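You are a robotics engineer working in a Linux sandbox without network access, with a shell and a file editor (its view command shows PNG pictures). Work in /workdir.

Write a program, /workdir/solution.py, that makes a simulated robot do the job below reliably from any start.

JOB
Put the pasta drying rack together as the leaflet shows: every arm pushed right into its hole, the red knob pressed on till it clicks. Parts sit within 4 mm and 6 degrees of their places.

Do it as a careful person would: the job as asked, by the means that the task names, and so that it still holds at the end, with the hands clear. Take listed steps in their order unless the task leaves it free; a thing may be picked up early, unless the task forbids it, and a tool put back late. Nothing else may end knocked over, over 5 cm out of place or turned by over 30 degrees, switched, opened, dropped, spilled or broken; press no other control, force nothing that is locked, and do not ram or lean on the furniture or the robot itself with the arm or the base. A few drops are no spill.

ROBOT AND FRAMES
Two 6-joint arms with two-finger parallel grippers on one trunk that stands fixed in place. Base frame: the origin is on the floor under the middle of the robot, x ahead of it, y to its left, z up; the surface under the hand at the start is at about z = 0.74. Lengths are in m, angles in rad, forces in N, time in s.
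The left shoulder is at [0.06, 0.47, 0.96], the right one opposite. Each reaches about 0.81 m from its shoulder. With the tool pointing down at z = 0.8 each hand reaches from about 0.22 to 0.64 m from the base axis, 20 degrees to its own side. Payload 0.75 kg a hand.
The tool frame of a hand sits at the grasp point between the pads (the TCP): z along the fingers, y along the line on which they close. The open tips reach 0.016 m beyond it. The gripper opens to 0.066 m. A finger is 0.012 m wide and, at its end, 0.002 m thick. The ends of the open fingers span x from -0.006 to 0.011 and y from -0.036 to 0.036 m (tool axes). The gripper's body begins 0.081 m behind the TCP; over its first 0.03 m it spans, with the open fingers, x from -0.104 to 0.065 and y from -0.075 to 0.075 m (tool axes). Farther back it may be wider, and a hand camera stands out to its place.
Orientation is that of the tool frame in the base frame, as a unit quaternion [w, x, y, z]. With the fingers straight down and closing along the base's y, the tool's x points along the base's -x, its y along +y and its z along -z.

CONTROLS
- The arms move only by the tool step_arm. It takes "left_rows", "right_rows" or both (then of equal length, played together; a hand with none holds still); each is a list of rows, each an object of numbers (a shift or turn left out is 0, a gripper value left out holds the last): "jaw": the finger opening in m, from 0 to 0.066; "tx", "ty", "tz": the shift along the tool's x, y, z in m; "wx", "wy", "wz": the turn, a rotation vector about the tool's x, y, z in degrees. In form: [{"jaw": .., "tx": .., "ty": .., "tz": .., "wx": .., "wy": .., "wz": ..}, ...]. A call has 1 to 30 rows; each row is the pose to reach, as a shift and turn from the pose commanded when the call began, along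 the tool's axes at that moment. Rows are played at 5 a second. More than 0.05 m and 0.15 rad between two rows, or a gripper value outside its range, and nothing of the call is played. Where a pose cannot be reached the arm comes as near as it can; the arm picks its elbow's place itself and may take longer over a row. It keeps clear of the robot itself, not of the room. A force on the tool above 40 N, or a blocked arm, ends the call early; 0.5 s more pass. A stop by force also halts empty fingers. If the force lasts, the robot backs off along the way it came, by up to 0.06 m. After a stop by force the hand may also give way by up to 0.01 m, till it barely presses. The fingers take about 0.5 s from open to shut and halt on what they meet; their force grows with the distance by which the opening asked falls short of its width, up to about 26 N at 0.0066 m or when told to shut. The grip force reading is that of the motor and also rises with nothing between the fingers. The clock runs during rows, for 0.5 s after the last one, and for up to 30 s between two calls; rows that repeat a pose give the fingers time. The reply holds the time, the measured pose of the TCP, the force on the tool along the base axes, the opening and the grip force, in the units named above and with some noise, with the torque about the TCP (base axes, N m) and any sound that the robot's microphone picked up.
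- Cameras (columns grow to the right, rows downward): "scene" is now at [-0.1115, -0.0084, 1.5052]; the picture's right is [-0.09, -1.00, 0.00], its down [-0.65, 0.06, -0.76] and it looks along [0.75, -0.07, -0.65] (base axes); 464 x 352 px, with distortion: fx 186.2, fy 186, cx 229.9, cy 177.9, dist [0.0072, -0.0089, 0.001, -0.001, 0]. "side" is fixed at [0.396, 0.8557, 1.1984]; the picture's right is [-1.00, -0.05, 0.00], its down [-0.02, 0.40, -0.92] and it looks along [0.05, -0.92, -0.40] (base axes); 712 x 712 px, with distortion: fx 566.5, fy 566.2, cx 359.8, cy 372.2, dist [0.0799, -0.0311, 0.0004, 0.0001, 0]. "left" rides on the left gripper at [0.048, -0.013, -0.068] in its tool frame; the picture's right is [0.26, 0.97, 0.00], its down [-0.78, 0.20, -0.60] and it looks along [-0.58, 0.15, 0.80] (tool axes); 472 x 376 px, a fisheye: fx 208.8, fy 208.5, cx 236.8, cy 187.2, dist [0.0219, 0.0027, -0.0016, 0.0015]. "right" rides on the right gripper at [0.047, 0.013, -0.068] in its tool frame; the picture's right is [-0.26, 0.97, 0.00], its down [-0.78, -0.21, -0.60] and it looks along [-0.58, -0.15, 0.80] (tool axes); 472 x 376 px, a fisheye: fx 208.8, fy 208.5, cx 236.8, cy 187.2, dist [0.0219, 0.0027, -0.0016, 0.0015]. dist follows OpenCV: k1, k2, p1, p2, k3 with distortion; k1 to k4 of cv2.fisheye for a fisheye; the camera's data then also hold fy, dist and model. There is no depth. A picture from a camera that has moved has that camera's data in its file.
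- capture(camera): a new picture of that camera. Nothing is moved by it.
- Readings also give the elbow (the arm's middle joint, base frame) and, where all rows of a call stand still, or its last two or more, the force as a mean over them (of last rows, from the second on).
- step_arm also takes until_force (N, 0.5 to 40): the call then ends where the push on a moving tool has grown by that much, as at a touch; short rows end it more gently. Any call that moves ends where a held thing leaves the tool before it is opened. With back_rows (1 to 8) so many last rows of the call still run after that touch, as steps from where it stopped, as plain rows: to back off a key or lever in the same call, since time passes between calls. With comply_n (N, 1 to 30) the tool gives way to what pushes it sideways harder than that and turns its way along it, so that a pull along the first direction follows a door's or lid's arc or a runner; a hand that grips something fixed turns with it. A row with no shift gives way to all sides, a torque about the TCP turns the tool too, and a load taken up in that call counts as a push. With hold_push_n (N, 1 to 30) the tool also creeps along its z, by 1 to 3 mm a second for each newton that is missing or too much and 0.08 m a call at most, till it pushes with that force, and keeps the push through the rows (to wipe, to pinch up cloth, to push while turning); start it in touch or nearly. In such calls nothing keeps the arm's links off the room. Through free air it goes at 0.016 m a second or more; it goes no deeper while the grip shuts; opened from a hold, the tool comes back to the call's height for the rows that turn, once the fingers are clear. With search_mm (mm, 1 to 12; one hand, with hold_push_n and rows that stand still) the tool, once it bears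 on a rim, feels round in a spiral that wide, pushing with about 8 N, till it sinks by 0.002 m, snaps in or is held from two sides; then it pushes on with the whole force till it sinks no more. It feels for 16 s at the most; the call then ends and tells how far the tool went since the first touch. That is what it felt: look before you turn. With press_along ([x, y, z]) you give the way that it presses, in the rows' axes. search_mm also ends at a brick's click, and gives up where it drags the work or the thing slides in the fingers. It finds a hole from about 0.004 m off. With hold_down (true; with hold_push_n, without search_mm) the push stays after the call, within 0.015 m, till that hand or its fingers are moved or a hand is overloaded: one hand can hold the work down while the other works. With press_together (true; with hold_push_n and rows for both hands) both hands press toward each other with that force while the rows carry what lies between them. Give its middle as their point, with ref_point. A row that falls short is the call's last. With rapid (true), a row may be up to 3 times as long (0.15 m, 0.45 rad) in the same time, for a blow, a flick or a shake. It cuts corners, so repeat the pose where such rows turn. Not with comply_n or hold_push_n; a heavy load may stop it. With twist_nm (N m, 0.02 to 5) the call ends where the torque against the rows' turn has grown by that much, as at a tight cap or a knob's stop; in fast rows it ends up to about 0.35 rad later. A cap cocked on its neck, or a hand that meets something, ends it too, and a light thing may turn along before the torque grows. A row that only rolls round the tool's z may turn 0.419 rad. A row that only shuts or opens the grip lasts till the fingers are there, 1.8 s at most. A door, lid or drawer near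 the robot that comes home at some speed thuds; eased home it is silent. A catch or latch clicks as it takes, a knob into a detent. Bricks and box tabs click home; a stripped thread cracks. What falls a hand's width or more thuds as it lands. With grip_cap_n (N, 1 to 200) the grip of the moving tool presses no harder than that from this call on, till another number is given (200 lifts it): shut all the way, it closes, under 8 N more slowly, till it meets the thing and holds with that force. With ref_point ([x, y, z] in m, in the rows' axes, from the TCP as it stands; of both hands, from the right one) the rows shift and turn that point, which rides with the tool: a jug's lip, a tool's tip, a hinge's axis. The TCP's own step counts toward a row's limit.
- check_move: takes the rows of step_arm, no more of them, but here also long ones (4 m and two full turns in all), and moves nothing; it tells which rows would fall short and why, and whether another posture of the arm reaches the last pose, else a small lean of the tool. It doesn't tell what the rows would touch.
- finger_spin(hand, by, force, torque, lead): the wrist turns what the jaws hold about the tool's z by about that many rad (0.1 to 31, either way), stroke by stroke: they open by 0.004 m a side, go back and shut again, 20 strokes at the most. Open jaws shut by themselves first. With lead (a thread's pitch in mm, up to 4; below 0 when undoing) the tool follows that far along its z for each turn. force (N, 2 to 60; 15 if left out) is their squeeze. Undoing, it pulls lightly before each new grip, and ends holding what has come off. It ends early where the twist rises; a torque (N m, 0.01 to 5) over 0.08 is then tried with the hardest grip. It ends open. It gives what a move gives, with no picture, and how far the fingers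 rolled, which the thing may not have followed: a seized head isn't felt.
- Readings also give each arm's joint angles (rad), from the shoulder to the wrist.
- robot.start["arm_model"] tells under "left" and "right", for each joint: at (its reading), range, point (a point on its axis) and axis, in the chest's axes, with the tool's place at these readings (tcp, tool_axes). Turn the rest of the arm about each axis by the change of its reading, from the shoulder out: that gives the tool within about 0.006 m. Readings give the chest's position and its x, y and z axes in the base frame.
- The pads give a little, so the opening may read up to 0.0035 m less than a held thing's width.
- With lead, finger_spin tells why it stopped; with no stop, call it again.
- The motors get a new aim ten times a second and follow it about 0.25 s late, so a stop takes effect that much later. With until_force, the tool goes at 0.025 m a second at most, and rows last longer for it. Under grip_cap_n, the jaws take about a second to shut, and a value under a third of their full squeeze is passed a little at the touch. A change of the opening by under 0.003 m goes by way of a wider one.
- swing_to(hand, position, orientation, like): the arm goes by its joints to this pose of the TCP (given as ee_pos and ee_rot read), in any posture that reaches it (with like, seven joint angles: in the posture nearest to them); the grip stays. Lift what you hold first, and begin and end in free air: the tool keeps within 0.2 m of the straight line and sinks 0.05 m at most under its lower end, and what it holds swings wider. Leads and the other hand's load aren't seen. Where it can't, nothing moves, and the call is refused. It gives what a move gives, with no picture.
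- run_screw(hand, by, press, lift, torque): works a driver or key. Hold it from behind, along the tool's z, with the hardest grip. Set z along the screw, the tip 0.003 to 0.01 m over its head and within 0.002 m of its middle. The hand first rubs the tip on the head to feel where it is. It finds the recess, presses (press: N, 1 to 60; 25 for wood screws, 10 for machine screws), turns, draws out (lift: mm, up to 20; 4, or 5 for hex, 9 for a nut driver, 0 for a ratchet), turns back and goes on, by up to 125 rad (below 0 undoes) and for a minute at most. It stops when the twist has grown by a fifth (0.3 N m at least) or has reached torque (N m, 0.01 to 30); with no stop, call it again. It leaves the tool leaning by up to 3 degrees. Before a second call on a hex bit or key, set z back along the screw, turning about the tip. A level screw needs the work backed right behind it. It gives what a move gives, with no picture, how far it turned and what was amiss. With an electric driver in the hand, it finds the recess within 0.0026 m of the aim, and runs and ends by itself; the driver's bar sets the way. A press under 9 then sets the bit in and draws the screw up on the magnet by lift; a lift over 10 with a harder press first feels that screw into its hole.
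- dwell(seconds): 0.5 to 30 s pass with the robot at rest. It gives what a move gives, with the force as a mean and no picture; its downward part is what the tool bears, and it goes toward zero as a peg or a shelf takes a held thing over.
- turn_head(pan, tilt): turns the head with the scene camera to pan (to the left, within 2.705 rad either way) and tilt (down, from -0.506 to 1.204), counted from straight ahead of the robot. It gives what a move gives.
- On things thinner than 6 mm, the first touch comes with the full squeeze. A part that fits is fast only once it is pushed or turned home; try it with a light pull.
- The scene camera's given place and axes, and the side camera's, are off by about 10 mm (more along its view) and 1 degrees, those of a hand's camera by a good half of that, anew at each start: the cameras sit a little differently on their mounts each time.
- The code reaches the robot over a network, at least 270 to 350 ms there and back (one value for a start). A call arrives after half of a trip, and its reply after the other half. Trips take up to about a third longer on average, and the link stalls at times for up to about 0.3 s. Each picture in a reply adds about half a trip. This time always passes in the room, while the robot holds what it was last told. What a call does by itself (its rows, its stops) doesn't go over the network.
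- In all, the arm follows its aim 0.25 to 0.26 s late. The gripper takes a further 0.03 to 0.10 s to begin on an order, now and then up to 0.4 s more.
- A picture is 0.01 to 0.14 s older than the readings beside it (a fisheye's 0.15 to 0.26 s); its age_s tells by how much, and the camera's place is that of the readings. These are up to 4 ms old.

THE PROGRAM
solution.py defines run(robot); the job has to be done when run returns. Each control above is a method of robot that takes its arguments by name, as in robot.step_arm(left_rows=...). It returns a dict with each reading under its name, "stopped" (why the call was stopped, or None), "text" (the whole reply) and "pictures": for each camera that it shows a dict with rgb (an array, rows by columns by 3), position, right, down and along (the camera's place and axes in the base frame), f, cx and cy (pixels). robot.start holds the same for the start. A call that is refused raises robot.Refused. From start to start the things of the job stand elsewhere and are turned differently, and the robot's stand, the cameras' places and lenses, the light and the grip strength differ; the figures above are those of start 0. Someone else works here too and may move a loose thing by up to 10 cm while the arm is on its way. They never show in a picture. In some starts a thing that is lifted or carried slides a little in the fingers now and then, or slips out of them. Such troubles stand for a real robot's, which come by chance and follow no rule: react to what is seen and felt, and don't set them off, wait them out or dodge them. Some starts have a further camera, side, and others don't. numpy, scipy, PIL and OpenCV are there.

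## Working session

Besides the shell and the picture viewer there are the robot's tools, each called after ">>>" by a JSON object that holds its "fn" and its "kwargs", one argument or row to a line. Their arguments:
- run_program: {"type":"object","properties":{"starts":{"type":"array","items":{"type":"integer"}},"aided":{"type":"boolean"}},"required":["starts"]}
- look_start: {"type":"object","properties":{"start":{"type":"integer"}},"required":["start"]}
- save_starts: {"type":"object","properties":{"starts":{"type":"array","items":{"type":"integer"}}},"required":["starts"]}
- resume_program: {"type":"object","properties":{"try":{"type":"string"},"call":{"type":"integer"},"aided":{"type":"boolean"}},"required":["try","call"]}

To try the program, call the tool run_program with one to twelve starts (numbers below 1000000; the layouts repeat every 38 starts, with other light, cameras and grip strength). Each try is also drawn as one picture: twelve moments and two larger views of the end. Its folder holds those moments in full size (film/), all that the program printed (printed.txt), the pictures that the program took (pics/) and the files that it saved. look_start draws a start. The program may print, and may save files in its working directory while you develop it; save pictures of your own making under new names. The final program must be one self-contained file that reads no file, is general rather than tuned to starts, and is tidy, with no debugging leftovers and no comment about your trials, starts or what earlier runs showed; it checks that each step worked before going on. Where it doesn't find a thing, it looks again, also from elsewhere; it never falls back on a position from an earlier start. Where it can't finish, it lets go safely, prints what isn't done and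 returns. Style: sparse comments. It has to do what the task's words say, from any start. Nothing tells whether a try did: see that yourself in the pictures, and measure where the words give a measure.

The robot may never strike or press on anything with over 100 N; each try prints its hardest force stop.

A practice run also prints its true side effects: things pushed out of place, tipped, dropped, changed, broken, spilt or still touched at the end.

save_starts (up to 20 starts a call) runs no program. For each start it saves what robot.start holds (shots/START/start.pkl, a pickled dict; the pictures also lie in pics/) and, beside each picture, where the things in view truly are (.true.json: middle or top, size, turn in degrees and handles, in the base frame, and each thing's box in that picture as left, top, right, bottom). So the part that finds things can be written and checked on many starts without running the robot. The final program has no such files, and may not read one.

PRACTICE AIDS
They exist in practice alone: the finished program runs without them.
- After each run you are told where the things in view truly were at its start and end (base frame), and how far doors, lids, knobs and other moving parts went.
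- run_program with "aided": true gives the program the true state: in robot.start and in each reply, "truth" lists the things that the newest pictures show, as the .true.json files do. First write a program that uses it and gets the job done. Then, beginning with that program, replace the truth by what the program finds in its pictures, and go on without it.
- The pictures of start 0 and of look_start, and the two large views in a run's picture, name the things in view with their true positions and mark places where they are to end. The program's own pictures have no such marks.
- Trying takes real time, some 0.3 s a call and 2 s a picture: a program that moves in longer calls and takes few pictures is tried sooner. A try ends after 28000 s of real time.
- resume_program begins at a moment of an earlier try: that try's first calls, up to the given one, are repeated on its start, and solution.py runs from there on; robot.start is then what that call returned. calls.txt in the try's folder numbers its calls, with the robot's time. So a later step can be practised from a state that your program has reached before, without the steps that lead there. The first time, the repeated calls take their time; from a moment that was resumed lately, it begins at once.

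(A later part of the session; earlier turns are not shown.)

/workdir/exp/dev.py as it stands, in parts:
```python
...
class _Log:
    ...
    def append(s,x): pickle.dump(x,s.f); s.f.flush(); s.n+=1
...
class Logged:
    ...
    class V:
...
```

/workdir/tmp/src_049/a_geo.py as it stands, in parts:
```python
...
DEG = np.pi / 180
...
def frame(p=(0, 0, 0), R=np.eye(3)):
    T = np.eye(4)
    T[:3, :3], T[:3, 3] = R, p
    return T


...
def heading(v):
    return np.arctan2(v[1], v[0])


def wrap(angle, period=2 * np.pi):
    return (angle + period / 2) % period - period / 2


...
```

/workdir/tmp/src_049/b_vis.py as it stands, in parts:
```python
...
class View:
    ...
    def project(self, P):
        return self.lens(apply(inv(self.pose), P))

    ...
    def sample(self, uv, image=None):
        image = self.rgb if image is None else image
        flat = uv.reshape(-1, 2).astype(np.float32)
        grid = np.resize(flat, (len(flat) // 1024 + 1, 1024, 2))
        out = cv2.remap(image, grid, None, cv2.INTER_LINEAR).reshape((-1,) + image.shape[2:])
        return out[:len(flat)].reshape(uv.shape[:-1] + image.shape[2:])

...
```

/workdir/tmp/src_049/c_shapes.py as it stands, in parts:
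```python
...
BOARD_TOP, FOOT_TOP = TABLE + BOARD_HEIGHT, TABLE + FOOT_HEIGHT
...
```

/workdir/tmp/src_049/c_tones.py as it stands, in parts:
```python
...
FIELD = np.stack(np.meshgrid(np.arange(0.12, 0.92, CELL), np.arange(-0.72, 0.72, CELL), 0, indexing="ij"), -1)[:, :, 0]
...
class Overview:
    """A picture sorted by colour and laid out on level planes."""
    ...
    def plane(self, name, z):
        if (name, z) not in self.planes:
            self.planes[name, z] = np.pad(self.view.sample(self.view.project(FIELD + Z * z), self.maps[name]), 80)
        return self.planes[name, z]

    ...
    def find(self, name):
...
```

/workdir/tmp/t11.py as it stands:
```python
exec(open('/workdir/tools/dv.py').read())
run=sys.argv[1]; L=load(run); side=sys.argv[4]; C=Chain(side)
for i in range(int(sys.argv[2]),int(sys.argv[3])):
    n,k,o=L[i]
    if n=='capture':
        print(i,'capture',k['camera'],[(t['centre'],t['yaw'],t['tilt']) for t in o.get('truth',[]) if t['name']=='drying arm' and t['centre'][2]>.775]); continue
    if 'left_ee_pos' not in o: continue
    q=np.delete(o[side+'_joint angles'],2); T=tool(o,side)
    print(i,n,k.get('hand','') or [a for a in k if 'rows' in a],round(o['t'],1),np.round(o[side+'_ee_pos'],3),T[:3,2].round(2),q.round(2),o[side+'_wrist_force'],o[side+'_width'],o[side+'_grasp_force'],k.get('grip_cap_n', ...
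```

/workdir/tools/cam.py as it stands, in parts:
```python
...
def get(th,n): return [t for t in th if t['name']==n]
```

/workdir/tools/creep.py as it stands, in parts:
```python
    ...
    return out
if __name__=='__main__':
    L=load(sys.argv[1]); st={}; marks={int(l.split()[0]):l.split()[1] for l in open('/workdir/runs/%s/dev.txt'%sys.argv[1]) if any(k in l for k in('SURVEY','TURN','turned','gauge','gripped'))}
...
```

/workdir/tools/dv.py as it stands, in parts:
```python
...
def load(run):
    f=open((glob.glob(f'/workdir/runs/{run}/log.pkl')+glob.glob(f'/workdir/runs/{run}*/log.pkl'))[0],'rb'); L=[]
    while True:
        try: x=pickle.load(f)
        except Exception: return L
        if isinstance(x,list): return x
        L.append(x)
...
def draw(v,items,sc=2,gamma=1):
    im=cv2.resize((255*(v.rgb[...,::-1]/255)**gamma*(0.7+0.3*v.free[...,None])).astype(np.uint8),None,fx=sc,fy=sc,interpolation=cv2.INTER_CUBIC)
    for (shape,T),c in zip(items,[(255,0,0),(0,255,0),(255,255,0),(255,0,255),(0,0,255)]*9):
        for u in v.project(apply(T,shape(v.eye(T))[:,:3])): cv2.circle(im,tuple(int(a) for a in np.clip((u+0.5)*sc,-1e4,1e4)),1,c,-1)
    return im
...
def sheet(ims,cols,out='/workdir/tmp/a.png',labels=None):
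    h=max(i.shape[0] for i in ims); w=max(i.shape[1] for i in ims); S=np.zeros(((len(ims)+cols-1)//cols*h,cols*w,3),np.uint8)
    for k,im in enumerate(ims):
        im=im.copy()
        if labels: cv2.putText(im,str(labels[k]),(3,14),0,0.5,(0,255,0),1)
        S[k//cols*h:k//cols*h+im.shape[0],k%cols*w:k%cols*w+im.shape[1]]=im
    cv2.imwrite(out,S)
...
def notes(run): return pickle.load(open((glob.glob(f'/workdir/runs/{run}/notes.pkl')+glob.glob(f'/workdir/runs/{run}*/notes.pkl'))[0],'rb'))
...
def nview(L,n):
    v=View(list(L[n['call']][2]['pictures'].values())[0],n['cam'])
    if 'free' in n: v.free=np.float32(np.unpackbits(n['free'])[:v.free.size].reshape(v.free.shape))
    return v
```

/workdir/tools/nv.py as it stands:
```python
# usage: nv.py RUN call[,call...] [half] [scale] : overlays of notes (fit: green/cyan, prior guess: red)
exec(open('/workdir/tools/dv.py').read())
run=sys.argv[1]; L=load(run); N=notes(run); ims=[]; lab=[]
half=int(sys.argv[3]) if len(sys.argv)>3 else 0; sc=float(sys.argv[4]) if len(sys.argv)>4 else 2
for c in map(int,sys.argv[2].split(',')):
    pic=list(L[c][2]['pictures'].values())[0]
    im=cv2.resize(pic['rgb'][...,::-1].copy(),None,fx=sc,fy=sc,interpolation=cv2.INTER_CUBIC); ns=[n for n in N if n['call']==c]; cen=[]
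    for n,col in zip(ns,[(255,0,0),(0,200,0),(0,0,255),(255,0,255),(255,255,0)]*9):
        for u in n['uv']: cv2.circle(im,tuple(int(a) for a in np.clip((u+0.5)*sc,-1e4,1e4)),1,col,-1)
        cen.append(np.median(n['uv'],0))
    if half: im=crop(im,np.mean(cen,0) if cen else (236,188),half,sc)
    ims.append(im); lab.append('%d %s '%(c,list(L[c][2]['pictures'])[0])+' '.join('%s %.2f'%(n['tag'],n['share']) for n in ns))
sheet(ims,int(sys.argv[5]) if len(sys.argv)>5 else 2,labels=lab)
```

```bash
cd /workdir && python tmp/t11.py 049_start132 255 305 right | grep -v 'swing_to left'; awk '$1>=700' runs/049_start132/dev.txt | cut -c1-200 | grep -v creep
```

```text
255 swing_to right 383.8 [ 0.454 -0.054  0.873] [-0.01  0.59 -0.81] [0.65 0.63 1.39 0.7  0.84 1.82] [2.3, 1.6, 4.7] 0.0107 28.0  
256 capture right [([0.452, -0.043, 0.837], 91.0, 80), ([0.408, 0.11, 0.848], 130.0, 12)]
257 step_arm ['left_rows'] 386.3 [ 0.454 -0.054  0.872] [-0.01  0.59 -0.81] [0.65 0.64 1.4  0.7  0.84 1.82] [-0.7, -0.8, 4.0] 0.0107 27.9 200 
258 swing_to right 387.6 [ 0.454 -0.091  0.92 ] [-0.01  0.59 -0.81] [0.58 0.5  1.46 0.67 0.93 1.82] [12.4, 8.1, -4.0] 0.0107 28.6  
259 swing_to right 389.6 [ 0.4   -0.212  0.868] [-0.05 -0.12 -0.99] [ 0.68  0.45  1.6  -0.07  1.21  0.82] [11.5, 9.5, -3.0] 0.0107 27.3  
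260 swing_to right 391.7 [ 0.422 -0.32   0.928] [ 0.29 -0.73 -0.62] [ 0.77  0.39  1.75 -0.82  1.48 -0.17] [10.0, 10.4, -4.2] 0.0107 28.2  
261 swing_to right 393.6 [ 0.353 -0.203  0.816] [ 0.05 -0.57 -0.82] [ 0.93  0.68  1.53 -0.39  1.44 -0.65] [-0.7, -0.6, 0.0] 0.0 14.4  STOP
262 swing_to right 394.7 [ 0.351 -0.203  0.815] [ 0.04 -0.57 -0.82] [ 0.93  0.68  1.53 -0.39  1.44 -0.65] [3.5, 6.0, -1.3] 0.0 14.0  
266 swing_to right 401.7 [ 0.39  -0.315  0.997] [ 0.14 -0.17 -0.98] [ 0.56  0.01  1.78 -0.23  1.32 -0.24] [10.1, 8.1, 2.2] 0.0 14.1  
267 swing_to right 403.6 [ 0.324 -0.434  1.124] [ 0.54  0.03 -0.84] [ 0.19 -0.66  2.04 -0.07  1.19  0.17] [5.0, 2.2, 6.2] 0.0 13.8  
268 capture scene [([0.408, 0.11, 0.848], 130.0, 12)]
272 capture left [([0.408, 0.11, 0.848], 130.0, 12)]
273 swing_to right 412.8 [ 0.436 -0.248  1.042] [ 0.26  0.4  -0.88] [ 0.42 -0.01  1.73  0.31  1.02  1.  ] [-9.3, -4.1, -1.9] 0.0 14.2  
274 swing_to right 414.6 [ 0.448 -0.058  0.867] [-0.02  0.58 -0.81] [0.65 0.63 1.42 0.7  0.84 1.81] [-11.1, -8.1, 1.5] 0.0 14.5  
275 capture right [([0.408, 0.11, 0.848], 130.0, 12)]
276 step_arm ['left_rows'] 417.1 [ 0.449 -0.057  0.867] [-0.02  0.59 -0.81] [0.65 0.63 1.41 0.7  0.84 1.81] [-10.2, -7.6, 2.8] 0.0 14.2 200 
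277 step_arm ['right_rows'] 419.4 [ 0.449 -0.057  0.867] [-0.02  0.59 -0.81] [0.65 0.63 1.41 0.7  0.84 1.81] [-1.8, -0.6, 0.5] 0.0419 0.1 200 
282 swing_to right 427.2 [ 0.438 -0.246  1.045] [ 0.27  0.4  -0.87] [ 0.42 -0.01  1.72  0.31  1.02  1.01] [11.5, 5.2, 1.7] 0.0419 0.1  
283 swing_to right 429.0 [ 0.326 -0.434  1.127] [ 0.54  0.03 -0.84] [ 0.19 -0.65  2.02 -0.08  1.2   0.19] [6.4, 1.7, 4.6] 0.0419 0.1  
284 capture scene [([0.408, 0.11, 0.848], 130.0, 12)]
285 swing_to right 432.0 [ 0.418 -0.295  1.063] [ 0.17 -0.17 -0.97] [ 0.57  0.09  1.47 -0.24  1.53 -0.31] [-9.1, -6.7, -6.9] 0.0419 0.0  
286 swing_to right 433.9 [ 0.391 -0.128  0.902] [ 0.05 -0.56 -0.82] [ 0.96  0.82  0.93 -0.39  1.85 -0.81] [-11.8, -15.9, -1.2] 0.0419 0.0  
287 capture right [([0.408, 0.11, 0.848], 130.0, 12)]
288 swing_to right 436.6 [ 0.342 -0.069  1.033] [ 0.1   0.25 -0.96] [ 0.93  0.27  1.32  0.07  1.28 -0.34] [9.0, 13.9, 4.0] 0.0419 0.0  
289 swing_to right 438.9 [ 0.407 -0.172  0.808] [-0.11  0.73 -0.68] [0.39 0.58 1.9  1.19 0.88 0.9 ] [1.6, 0.3, 4.3] 0.0419 0.1  
290 capture right [([0.408, 0.11, 0.848], 130.0, 12)]
291 step_arm ['right_rows'] 441.4 [ 0.406 -0.155  0.786] [-0.11  0.72 -0.68] [0.44 0.64 1.86 1.24 0.84 0.88] [-7.1, -3.9, 5.6] 0.0419 0.0  
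292 capture right [([0.408, 0.11, 0.848], 130.0, 12)]
293 step_arm ['right_rows'] 443.2 [ 0.406 -0.145  0.778] [-0.1   0.72 -0.68] [0.46 0.67 1.84 1.27 0.82 0.87] [-6.5, -4.7, 6.4] 0.0416 0.2  
294 step_arm ['right_rows'] 444.3 [ 0.407 -0.145  0.778] [-0.1   0.72 -0.68] [0.46 0.68 1.84 1.28 0.82 0.87] [-2.3, -2.2, 6.8] 0.0419 0.1  
295 step_arm ['right_rows'] 445.4 [ 0.407 -0.145  0.778] [-0.1   0.73 -0.68] [0.45 0.68 1.84 1.28 0.82 0.87] [2.2, 0.4, 5.6] 0.0419 0.4  
296 step_arm ['right_rows'] 446.6 [ 0.407 -0.146  0.777] [-0.1   0.73 -0.68] [0.45 0.68 1.84 1.28 0.82 0.86] [-1.8, -2.7, 8.6] 0.0419 0.2  
297 step_arm ['right_rows'] 448.1 [ 0.406 -0.146  0.775] [-0.11  0.72 -0.68] [0.45 0.68 1.84 1.27 0.82 0.88] [-1.3, -2.8, 5.8] 0.0218 13.9 200 
298 step_arm ['right_rows'] 449.4 [ 0.406 -0.147  0.775] [-0.11  0.72 -0.69] [0.45 0.68 1.84 1.26 0.82 0.88] [-1.8, -2.2, 5.2] 0.0221 2.9 4 
299 step_arm ['right_rows'] 450.6 [ 0.406 -0.146  0.775] [-0.1   0.72 -0.68] [0.46 0.68 1.84 1.27 0.82 0.87] [-2.0, -2.9, 4.4] 0.0216 27.2 200 
300 step_arm ['right_rows'] 451.7 [ 0.406 -0.146  0.775] [-0.11  0.72 -0.68] [0.46 0.68 1.84 1.27 0.82 0.88] [-4.0, -3.2, 0.5] 0.0216 27.4  
301 step_arm ['right_rows'] 453.0 [ 0.406 -0.146  0.775] [-0.11  0.72 -0.68] [0.46 0.68 1.84 1.27 0.82 0.88] [1.4, -1.5, -1.2] 0.0218 13.9 200 
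302 step_arm ['right_rows'] 454.5 [ 0.405 -0.145  0.775] [-0.11  0.72 -0.68] [0.46 0.68 1.84 1.27 0.82 0.88] [1.3, -1.2, 0.0] 0.0416 0.2 200 
303 step_arm ['right_rows'] 456.6 [ 0.406 -0.177  0.808] [-0.11  0.72 -0.69] [0.38 0.57 1.9  1.18 0.88 0.92] [8.8, 5.3, -8.7] 0.0419 0.0  
304 step_arm ['left_rows'] 457.9 [ 0.406 -0.177  0.808] [-0.12  0.72 -0.69] [0.38 0.57 1.9  1.18 0.88 0.92] [9.4, 4.7, -8.5] 0.0419 0.1 200 
 705    see rack 0.59 1 [ 3.2 -2.4  3.  -0.5  0.7 -1.9]
 705    see arm 6 0.83 1 [ 1.6 -0.4  6.3 -0.2 -0.9 -0. ]
 705   gauge 5 28.2 {0: 28.8, 1: 29.1, 2: 27.9, 3: 29.4, 4: 28.7, 5: 28.9}
 705 STEP set_dowel (6,)
 710 SURVEY t=1053 real=1271 foot [0.452 0.056] [([0.448, 0.066, 0.753], -23.0, 0)] {'post': 0, 'arm': 1, 'knob': 1} {0: 28.8, 1: 29.1, 2: 27.9, 3: 29.4, 4: 28.7, 5: 28.9}
 710   place [0.46 0.06] [0.452 0.056]
 713    see arm 0.83 1 [ 0.6 -3.6 20.6  1.4 -1.6 -0.3]
 715    see arm 0.86 0 [-1.1  0.6 -1.2  0.3  1.   0.2]
 723 NOTE step_arm ['stopped in row 2 (right hand): the held thing left the tool; the commanded pose is now the measured one']
 724 TROUBLE Trouble('the right arm was stopped: stopped in row 2 (right hand): the held thing left the tool; the commanded pose is now the measured one') [('set_dowel', 1752), ('insert_dowel', 1704),
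 730 SURVEY t=1080 real=1296 foot [0.452 0.056] [([0.448, 0.066, 0.753], -23.0, 0)] {'post': 0, 'arm': 1, 'knob': 1} {0: 28.8, 1: 29.1, 2: 27.9, 3: 29.4, 4: 28.7, 5: 28.9}
 743   seek arm 2
 743 TURN -142 157 [([0.448, 0.066, 0.867], 157.0, 0)]
 749    see post 0.67 0 [-0.5 -0.5  0.5 -0.1  0.1 -0. ]
 754   gripped left post 0.0393 [ 0.2 -0.   0.2 -0.2  0.2 -0.1]
 754   place [0.46 0.07] [0.452 0.056]
 761   turned [0.4644 0.0768] 53 [([0.456, 0.076, 0.867], 54.0, 0)] [([0.456, 0.076, 0.753], -126.0, 0)]
 763 TURN -38 53 [([0.456, 0.076, 0.867], 54.0, 0)]
 768    see post 0.62 1 [-1.1  3.4  0.4  0.7  0.4  2.1]
 773   gripped left post 0.0395 [ 0.8  0.  -0.   0.3 -0.1 -0.1]
 773   place [0.46 0.07] [0.452 0.056]
 779    see rack 0.55 0 [-0.2  0.1 -0.   0.1  0.1 -0.1]
 779   turned [0.4657 0.0749] 18 [([0.458, 0.075, 0.867], 17.0, 0)] [([0.458, 0.075, 0.753], -163.0, 0)]
 781   place [0.46 0.07] [0.452 0.056]
 784    see arm 0.28 1 [ 5.8 11.6 -8.2  1.8  1.7  1.1]
 784 TROUBLE Unseen("the arm wasn't seen where it should be") [('set_dowel', 1752), ('insert_dowel', 1704), ('fetch_dowel', 1700), ('fetch', 1477), ('g', 1888), ('recognise', 1412), ('locate', 1906), 
 789 SURVEY t=1183 real=1389 foot [0.464 0.068] [([0.458, 0.075, 0.753], -163.0, 0)] {'post': 0, 'arm': 1, 'knob': 1} {0: 28.5, 1: 28.8, 2: 28.5, 3: 29.2, 4: 28.2, 5: 28.8}
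 802   seek arm 2
 802   place [0.45 0.06] [0.464 0.068]
 806    see arm 0.57 1 [ -1.5 -13.3  12.5   2.8  -1.2  -1. ]
 809    see arm 0.44 2 [ 0.9 13.3  9.5 -0.2 -2.2  2.8]
 809 TROUBLE Unseen("the arm wasn't seen where it should be") [('set_dowel', 1752), ('insert_dowel', 1704), ('fetch_dowel', 1700), ('fetch', 1486), ('g', 1888), ('close_on', 1459), ('locate', 1906), (
 816 SURVEY t=1224 real=1417 foot [0.464 0.068] [([0.458, 0.075, 0.753], -163.0, 0)] {'post': 0, 'arm': 1, 'knob': 1} {0: 28.5, 1: 28.8, 2: 28.5, 3: 29.2, 4: 28.2, 5: 28.8}
 829   seek arm 2
 829   place [0.45 0.06] [0.464 0.068]
 832    see arm 0.35 2 [  0.8  31.  -12.2  -2.4   0.9   2.4]
 832 TROUBLE Unseen("the arm wasn't seen where it should be") [('set_dowel', 1752), ('insert_dowel', 1704), ('fetch_dowel', 1700), ('fetch', 1477), ('g', 1888), ('recognise', 1412), ('locate', 1906), 
 837 SURVEY t=1256 real=1440 foot [0.464 0.068] [([0.458, 0.075, 0.753], -163.0, 0)] {'post': 0, 'arm': 1, 'knob': 1} {0: 28.5, 1: 28.8, 2: 28.5, 3: 29.2, 4: 28.2, 5: 28.8}
 850   seek arm 1
 850   place [0.45 0.06] [0.464 0.068]
 854    see arm 0.52 1 [ -1.5 -13.1  11.1   2.8  -1.1  -1. ]
 857    see arm 0.46 2 [ 1.1 13.3  9.3 -0.2 -2.   2.8]
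 857 TROUBLE Unseen("the arm wasn't seen where it should be") [('set_dowel', 1752), ('insert_dowel', 1704), ('fetch_dowel', 1700), ('fetch', 1486), ('g', 1888), ('close_on', 1459), ('locate', 1906), (
 864 SURVEY t=1297 real=1468 foot [0.464 0.068] [([0.458, 0.075, 0.753], -163.0, 0)] {'post': 0, 'arm': 1, 'knob': 1} {0: 28.5, 1: 28.8, 2: 28.5, 3: 29.2, 4: 28.2, 5: 28.8}
 886 TROUBLE Unseen('no arm was found') [('set_dowel', 1752), ('insert_dowel', 1704), ('fetch_dowel', 1689), ('candidates', 1372), ('g', 1888), ('seek', 1347)]
 890 SURVEY t=1336 real=1494 foot [0.464 0.068] [([0.458, 0.075, 0.753], -163.0, 0)] {'post': 0, 'arm': 1, 'knob': 1} {0: 28.5, 1: 28.8, 2: 28.5, 3: 29.2, 4: 28.2, 5: 28.8}
 890 TURN 147 18 [([0.458, 0.075, 0.867], 17.0, 0)]
 895    see post 0.64 0 [-0.4 -0.5  0.3 -0.   0.2  0.1]
 897    see post 0.59 0 [-0.1 -0.4  0.2 -0.1  0.  -0.1]
 900   gripped left post 0.0393 [-0.1 -0.   0.3  0.1  0.1 -0.1]
 900   place [0.45 0.06] [0.464 0.068]
 907 MOVED rack foot [0.458 0.075 0.753] [0.44  0.055 0.753] 0
 907 MOVED rack post [0.458 0.075 0.867] [0.44  0.055 0.867] 0
 907   turned [0.4473 0.0558] 123 [([0.44, 0.055, 0.867], 124.0, 0)] [([0.44, 0.055, 0.753], -56.0, 0)]
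 909 TURN 42 123 [([0.44, 0.055, 0.867], 124.0, 0)]
 914    see post 0.64 0 [ 1.6 -0.3 -0.1 -0.1 -0.7 -0.1]
 916    see post 0.60 0 [ 3.4 -1.   0.3 -0.3 -0.9  0.5]
 919   gripped left post 0.0395 [ 0.   0.  -0.   0.2  0.1 -0. ]
 919   place [0.45 0.06] [0.464 0.068]
 925   turned [0.4483 0.0517] 165 [([0.439, 0.053, 0.867], 164.0, 0)] [([0.439, 0.053, 0.753], -16.0, 0)]
 928   place [0.45 0.06] [0.464 0.068]
 931    see arm 0.89 1 [ 1.  -4.2 19.7  1.7 -1.  -0.3]
 933    see arm 0.91 0 [-1.2  1.9 -1.3  0.   0.6  0.4]
 946 TROUBLE Trouble('the fingers missed the arm') [('set_dowel', 1752), ('insert_dowel', 1704), ('fetch_dowel', 1700), ('fetch', 1486), ('g', 1888), ('close_on', 1467)]
 951 SURVEY t=1438 real=1585 foot [0.444 0.052] [([0.439, 0.053, 0.753], -16.0, 0)] {'post': 0, 'arm': 1, 'knob': 1} {0: 28.9, 1: 28.8, 2: 28.9, 3: 28.4, 4: 28.2, 5: 28.4}
 951   place [0.46 0.09] [0.444 0.052]
 953    see arm 0.89 1 [ 1.4 -5.9 17.5  3.  -1.1 -0.3]
 955    see arm 0.92 0 [-1.7  4.9 -1.9 -0.5  0.8  1. ]
 968 TROUBLE Trouble('the fingers missed the arm') [('set_dowel', 1752), ('insert_dowel', 1704), ('fetch_dowel', 1700), ('fetch', 1486), ('g', 1888), ('close_on', 1467)]
 971 STEP stand_clear ()
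 972 END real=1604 {'step_arm': 725, 'swing_to': 425, 'capture': 296, 'turn_head': 17}
```

```bash
cd /workdir && cat > tmp/t12.py <<'E'
import glob,re
import numpy as np
for d in sorted(glob.glob('runs/04[4679]_*')):
    out=[]
    try: T=open(d+'/dev.txt').read().split('\n')
    except: continue
    for l in T:
        m=re.match(r'\s*(\d+)\s+see held (\w+) (\S+) \S+ \[(.*)\]',l)
        if m:
            x=np.array(m[4].split(),float)
            if np.abs(x[:3]).max()>5 or np.abs(x[3:5]).max()>5 or float(m[3])<.45: out.append('%s:%s(%.0f,%.0f,%.0f°)%s'%(m[1],m[2][0],x[0],x[2],x[3+np.abs(x[3:5]).argmax()],'!' if float(m[3])<.45 else ''))
    if out: print(d[5:],' '.join(out))
E
python tmp/t12.py; awk '$1>=478 && $1<=500' runs/049_start129/dev.txt | cut -c1-150;  awk '$1>=240 && $1<=275' runs/049_start130/dev.txt | cut -c1-150 | grep -v creep
```

```text
044_start39 72:p(-53,8,16°)
044_start61 86:p(-18,16,11°)
046_start77 553:a(2,0,-21°)
046_start78 86:p(-2,10,-19°)
046_start80 105:a(3,-0,-5°)
047_start103 522:a(-4,9,-1°) 532:a(-4,-8,-4°) 778:k(3,1,14°) 816:k(7,4,-20°) 836:k(-2,0,5°)
047_start105 195:a(-2,-5,-2°) 343:a(-5,1,-0°) 621:a(-6,5,2°)
047_start107 279:a(-2,8,-1°) 288:a(0,-12,-0°) 425:a(-1,6,-1°) 434:a(-0,-7,-1°)
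047_start113 93:p(73,18,-22°)
049_start127 147:a(-5,-2,-2°)
049_start128 370:a(-2,10,-4°)
049_start130 257:a(-1,0,1°)!
049_start132 71:p(-7,1,2°) 211:a(1,-0,-3°)! 226:a(0,20,0°)! 241:a(-1,20,1°)! 256:a(3,14,-2°)! 275:a(8,2,-24°)! 321:a(10,-1,-15°)
049_start134 75:p(-0,-20,-1°) 403:a(-3,8,2°)
049_start137 282:a(-5,0,1°)
 479   turned [ 0.5207 -0.0512] -78 [([0.514, -0.049, 0.867], -77.0, 0)] [([0.514, -0.049, 0.753], 13.0, 0)]
 486    see arm 0.63 11 [-10.  -58.4 -26.7  -2.4   1.4  -4.6]
 488    see arm 0.50 19 [ 23.4  -7.3 -30.6   1.8   9.1  -0.8]
 488 TROUBLE Unseen("the arm wasn't seen where it should be") [('set_dowel', 1752), ('insert_dowel', 1704), ('fetch_dowel', 1700), ('fetch', 1486), ('
 494 SURVEY t=735 real=907 foot [ 0.52 -0.06] [([0.514, -0.049, 0.753], 13.0, 0)] {'post': 0, 'arm': 4, 'knob': 1} {0: 28.5, 1: 28.7, 2: 28.5, 3: 27.8
 494   place [0.46 0.  ] [ 0.52 -0.06]
 494 TURN 90 -78 [([0.514, -0.049, 0.867], -77.0, 0)]
 499    see post 0.70 0 [ 0.4 -0.5 -0.4  0.2 -0.1  0. ]
 244   gripped right arm 0.0094 [-0.6 -0.   0.  -0.1  0.1  0.1]
 246    see held arm 0.51 3 [-3.2  2.1  1.9  1.2  2.   0. ]
 254    see held arm 0.51 0 [-0.9 -0.4 -2.1 -0.1 -0.9  0. ]
 255    see arm 0.84 0 [ 0.8 -0.7  2.8  0.  -0.4 -0. ]
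 255      cmp 0.84 0.84 [ -3.2  -3.  -35.2  -0.   -1.2   0. ] sd [ 2.4 11.2  1.6  2.   0.5] read [ -3.4  -1.8 -38.    0.   -0.8]
 255      cmp 0.70 0.51 [ -3.    0.4 -33.5  -1.4  -0.3   0. ] sd [3.2 1.2 3.4 1.1 2.4] read [ -3.4  -1.8 -38.    0.   -0.8]
 257    see held arm 0.41 1 [-0.8  0.5  0.   0.4  0.9 -0. ]
 258 TROUBLE Unseen("the held arm wasn't seen where it should be") [('set_dowel', 1752), ('insert_dowel', 1711), ('enter', 1165), ('try_hole', 1146), 
 264 SURVEY t=375 real=477 foot [0.48  0.008] [([0.482, 0.013, 0.753], 65.0, 0)] {'post': 0, 'arm': 5, 'knob': 1} {0: 28.7, 1: 28.6, 17: -380.6}
 270    see held arm 0.51 0 [-1.8 -0.1 -1.1  0.1  0.7  0. ]
 271    see arm 0.85 0 [ 2.8 -2.2  4.2  1.  -0.8 -0. ]
 271      cmp 0.84 0.85 [ -5.3  -5.9 -28.1   0.9  -0.7   0. ] sd [ 2.4 11.7  1.1  2.1  0.5] read [ -7.2  -2.6 -32.4  -0.    0. ]
 271      cmp 0.87 0.51 [ -6.4  -0.5 -26.5  -2.1   0.6   0. ] sd [3.1 1.  3.2 0.8 1.9] read [ -7.2  -2.6 -32.4  -0.    0. ]
 273    see held arm 0.46 0 [-0.7  0.2 -0.2  0.2  0.7 -0. ]
 274      cmp 0.84 0.88 [  1.9   0.3 -13.6   0.8   0.1   0. ] sd [ 2.4 10.4  0.5  1.5  0.4] read [  2.    0.3 -14.    0.3  -0.1]
 274      cmp 0.82 0.46 [  2.1   0.7 -13.7  -0.5   2.1   0. ] sd [2.8 0.9 2.8 0.7 1.6] read [  2.    0.3 -14.    0.3  -0.1]
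```

```bash
cd /workdir && python tools/nv.py 049_start129 486,488 0 1.3 2; cp tmp/a.png tmp/b.png; python tools/nv.py 049_start130 246,257 0 1.3 2; python -c "
import cv2,numpy as np
cv2.imwrite('tmp/a.png',np.vstack([cv2.imread('tmp/b.png'),cv2.imread('tmp/a.png')]))"; python - <<'E'
exec(open('/workdir/tools/dv.py').read())
L=load('049_start129'); last=None
for i,(n,k,o) in enumerate(L):
    if n=='capture' and k['camera']=='scene' and 300<i<520:
        print(i,[(t['centre'][:2],t['yaw']) for t in o['truth'] if t['name'] in('drying arm','drying board') and t['centre'][2]<.78])
E
```

```text
311 [([0.33, -0.281], -103.0), ([0.377, 0.265], -89.0), ([0.377, -0.291], -103.0), ([0.425, 0.266], -89.0), ([0.424, -0.302], -103.0), ([0.404, -0.297], -103.0), ([0.407, 0.265], -89.0)]
382 [([0.377, 0.265], -89.0), ([0.377, -0.291], -103.0), ([0.425, 0.266], -89.0), ([0.424, -0.302], -103.0), ([0.405, -0.297], -103.0), ([0.407, 0.265], -89.0)]
494 [([0.377, 0.265], -89.0), ([0.377, -0.291], -103.0), ([0.425, 0.266], -89.0), ([0.424, -0.302], -103.0), ([0.405, -0.297], -103.0), ([0.407, 0.265], -89.0)]
```

View /workdir/tmp/a.png

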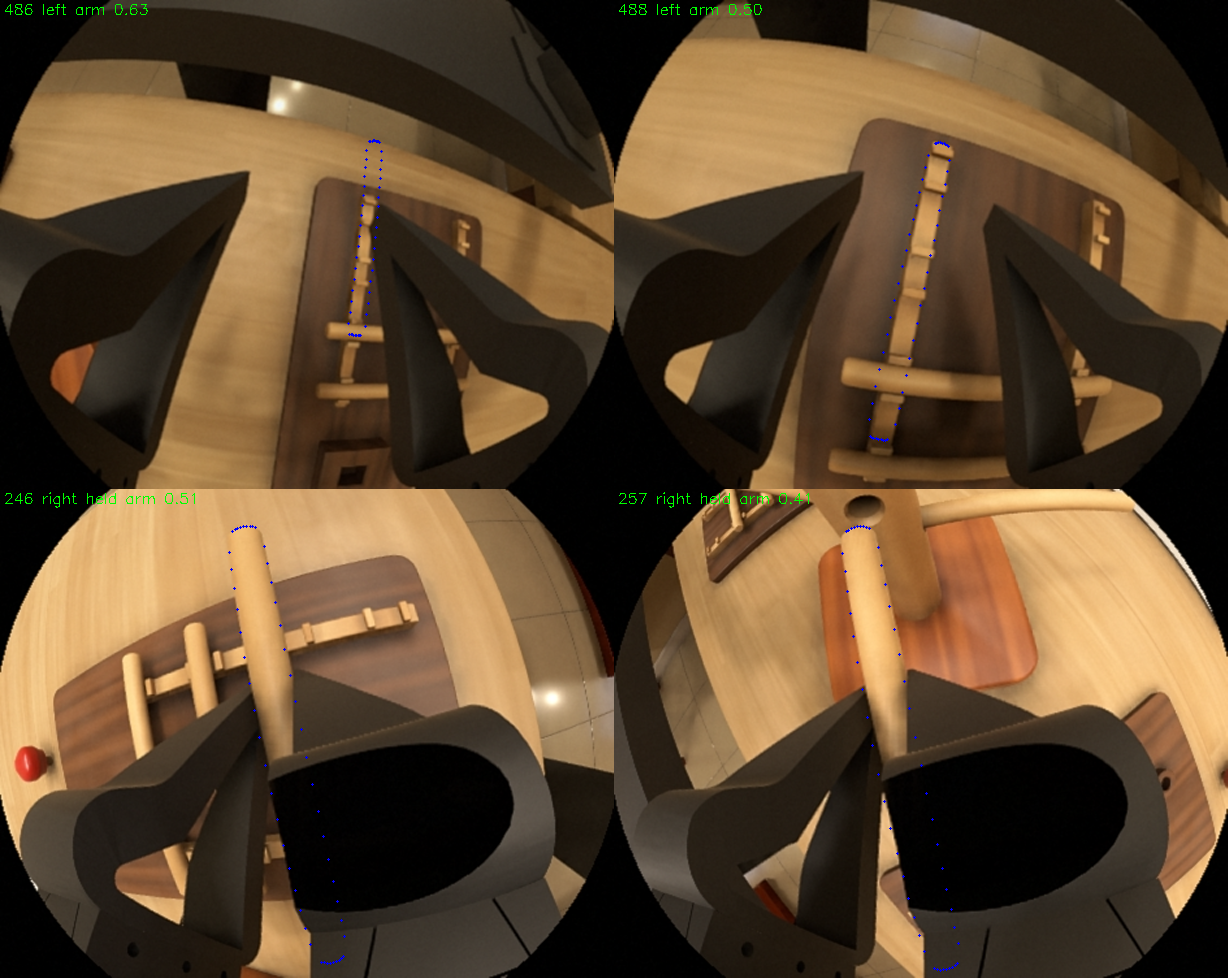

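```bash
cd /workdir && cat > tmp/t13.py <<'E'
exec(open('/workdir/tools/dv.py').read())
ims=[];lab=[]
for d in sorted(glob.glob('runs/049_*')):
    N=notes(d[5:]); L=load(d[5:]); by={}
    for n in N:
        if n['tag']=='held arm': by.setdefault(list(L[n['call']][2]['pictures'])[0],[]).append(n)
    st=pickle.loads(list(pickle.load(open(d+'/states.pkl','rb')).values())[-1])[2]
    print(d[-3:],{k:round(float(np.median([n['share'] for n in v])),2) for k,v in by.items()},[(a['mount'][:3,3]*1000).round(1) for a in st['arms']])
    if d[-3:] in ('130','132','128'):
      for k,v in by.items():
        n=v[0]; V=nview(L,n); im=draw(V,[],1,0.5); c,_=cv2.findContours(np.uint8(V.free>0.5),cv2.RETR_LIST,cv2.CHAIN_APPROX_NONE); cv2.drawContours(im,c,-1,(0,255,0),1); ims.append(im); lab.append(d[-3:]+k)
sheet(ims,3,labels=lab)
E
python tmp/t13.py
```

```text
126 {'left': 0.85, 'right': 0.92} [array([ 46.5, -10.1, -73.2]), array([ 47. ,   7.2, -67.9])]
127 {'left': 0.94, 'right': 0.93} [array([ 43.6, -11.1, -62.7]), array([ 43.7,  10. , -69.3])]
128 {'right': 0.92, 'left': 0.84} [array([ 48.4, -16. , -69.7]), array([ 43.4,  13.2, -68.8])]
129 {'left': 0.89, 'right': 0.93} [array([ 41.7, -10.5, -60. ]), array([ 53.7,  15.4, -74.5])]
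130 {'right': 0.71, 'left': 0.9} [array([ 53.1, -14.9, -73.9]), array([ 41.1,  16.9, -63.9])]
131 {'right': 0.88, 'left': 0.86} [array([ 46.5,  -8.5, -66.8]), array([ 51.3,  13.1, -75.7])]
132 {'left': 0.87, 'right': 0.87} [array([ 50.6, -15.8, -73.1]), array([ 43.2,  10.1, -63.3])]
133 {'right': 0.85, 'left': 0.9} [array([ 40.9,  -9.4, -60.6]), array([ 52.2,  12.5, -75.4])]
134 {'right': 0.88, 'left': 0.9} [array([ 51.5, -17.5, -76.6]), array([ 45.4,   8.9, -62.3])]
135 {'right': 0.92, 'left': 0.94} [array([ 44.5, -10.8, -69. ]), array([ 47.3,  16.6, -72.6])]
136 {'left': 0.91, 'right': 0.91} [array([ 42.8, -13.2, -59.1]), array([ 51.5,   8.9, -76.4])]
137 {'right': 0.91, 'left': 0.88} [array([ 53.2, -14.8, -75. ]), array([ 44.8,  13. , -67.1])]
```

View /workdir/tmp/a.png

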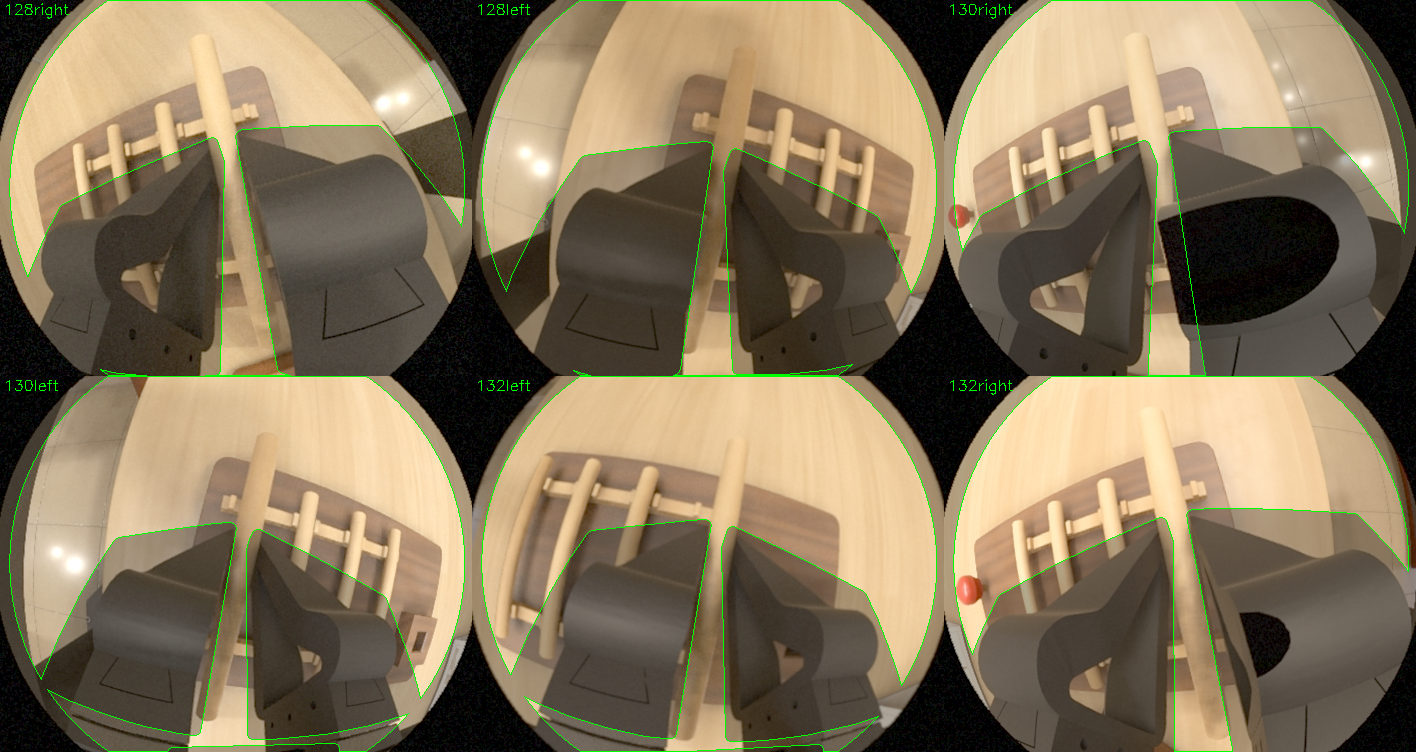

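```bash
cd /workdir && cat > tmp/t14.py <<'E'
exec(open('/workdir/tools/dv.py').read())
import os
os.makedirs('tmp/sc',exist_ok=True)
out=[]
for d in sorted(glob.glob('runs/04[679]_*')):
    L=load(d[5:]); S=pickle.load(open(d+'/states.pkl','rb')); st=pickle.loads(list(S.values())[-1])[2]; pan=None
    for i,(n,k,o) in enumerate(L):
        if n=='turn_head': pan=k['pan']
        if n=='capture' and k['camera']=='scene' and pan==0 and i>50:
            out.append((d[5:],i,o['pictures']['scene'],st['skew'],o.get('truth')))
pickle.dump(out,open('tmp/scenes.pkl','wb')); print(len(out))
E
python tmp/t14.py; cat > tmp/t15.py <<'E'
exec(open('/workdir/tools/dv.py').read())
S=pickle.load(open('tmp/scenes.pkl','rb'))
def ov(s):
    v=View(s[2]); v.pose=frame(s[3])@v.pose; return Overview(v)
if __name__=='__main__':
  bad=[]
  for s in S:
    o=ov(s); tb=[t for t in s[4] if t['name']=='drying board']; td=np.array([t['centre'] for t in s[4] if t['name']=='drying arm' and .76<t['centre'][2]<.78]).reshape(-1,3)
    R=o.find('arm'); fp=sum(1 for T in R if not len(td) or norm(td-T[:3,3],axis=1).min()>.025); fn=sum(1 for p in td if not R or min(norm(T[:3,3]-p) for T in R)>.025)
    e=[min([abs(wrap(heading(B[:,0])-(t['yaw']+90)*DEG,np.pi))/DEG for B in o.boards if norm(B[:2,3]-t['centre'][:2])<.03]+[99]) for t in tb]
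    if fp or fn or max(e+[0])>8: print(s[0],s[1],'fp',fp,'fn',fn,np.round(e),len(td),[(B[:2,3].round(3).tolist(),round(heading(B[:,0])/DEG)) for B in o.boards])
E
python tmp/t15.py
```

```text
394
046_start87 51 fp 3 fn 3 [2.] 8 [([0.488, 0.32], -6), ([0.436, -0.22], 21)]
046_start87 90 fp 3 fn 3 [2. 1.] 8 [([0.488, 0.32], -6), ([0.436, -0.22], 21)]
049_start129 311 fp 2 fn 2 [ 1. 99.] 5 [([0.384, -0.308], -12), ([0.28, 0.32], -90)]
049_start129 382 fp 1 fn 2 [ 2. 99.] 4 [([0.388, -0.308], -15), ([0.28, 0.168], 90)]
049_start132 51 fp 0 fn 1 [3.] 8 [([0.472, -0.168], 9), ([0.464, 0.42], -3)]
049_start132 268 fp 1 fn 1 [0.] 6 [([0.468, 0.416], 0), ([0.472, -0.168], 9)]
049_start132 284 fp 1 fn 1 [0.] 6 [([0.468, 0.416], 0), ([0.472, -0.168], 9)]
049_start132 308 fp 1 fn 1 [0.] 6 [([0.468, 0.416], 0), ([0.476, -0.164], 9)]
049_start132 364 fp 1 fn 1 [0.] 5 [([0.468, 0.416], 0), ([0.476, -0.164], 9)]
049_start132 453 fp 1 fn 1 [0.] 4 [([0.468, 0.416], 0), ([0.476, -0.164], 9)]
049_start132 526 fp 1 fn 1 [0.] 3 [([0.468, 0.416], 0), ([0.476, -0.164], 9)]
049_start132 610 fp 1 fn 1 [0.] 2 [([0.468, 0.42], 0), ([0.476, -0.164], 9)]
049_start132 710 fp 1 fn 1 [0.] 1 [([0.464, 0.42], 0), ([0.476, -0.164], 9)]
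049_start132 730 fp 1 fn 1 [0.] 1 [([0.464, 0.42], 0), ([0.476, -0.16], 9)]
049_start132 789 fp 1 fn 1 [0.] 1 [([0.464, 0.42], 0), ([0.476, -0.16], 9)]
049_start132 816 fp 1 fn 1 [0.] 1 [([0.468, 0.42], 0), ([0.476, -0.16], 9)]
049_start132 837 fp 1 fn 1 [0.] 1 [([0.468, 0.42], 0), ([0.476, -0.16], 9)]
049_start132 864 fp 1 fn 1 [0.] 1 [([0.464, 0.42], 0), ([0.476, -0.16], 9)]
049_start132 890 fp 1 fn 1 [0.] 1 [([0.464, 0.42], 0), ([0.476, -0.16], 9)]
049_start132 951 fp 1 fn 1 [0.] 1 [([0.464, 0.42], 0), ([0.476, -0.156], 9)]
```

```bash
cd /workdir && cat > tmp/t16.py <<'E'
__name__='x'
exec(open('/workdir/tmp/t15.py').read())
ims=[]
for r,c in (('049_start129',382),('046_start87',90),('049_start132',710)):
    s=[s for s in S if s[0]==r and s[1]==c][0]; o=ov(s); v=o.view
    top=v.sample(v.project(FIELD+Z*BOARD_TOP))[::-1,::-1,::-1].astype(np.uint8)
    m=o.plane('board',BOARD_TOP)[80:-80,80:-80][::-1,::-1]
    ims+= [cv2.resize(top,None,fx=1.8,fy=1.8),cv2.resize(np.uint8(np.dstack([m]*3)*255),None,fx=1.8,fy=1.8)]
sheet(ims,2)
E
python tmp/t16.py
```

```text
(no output)
```

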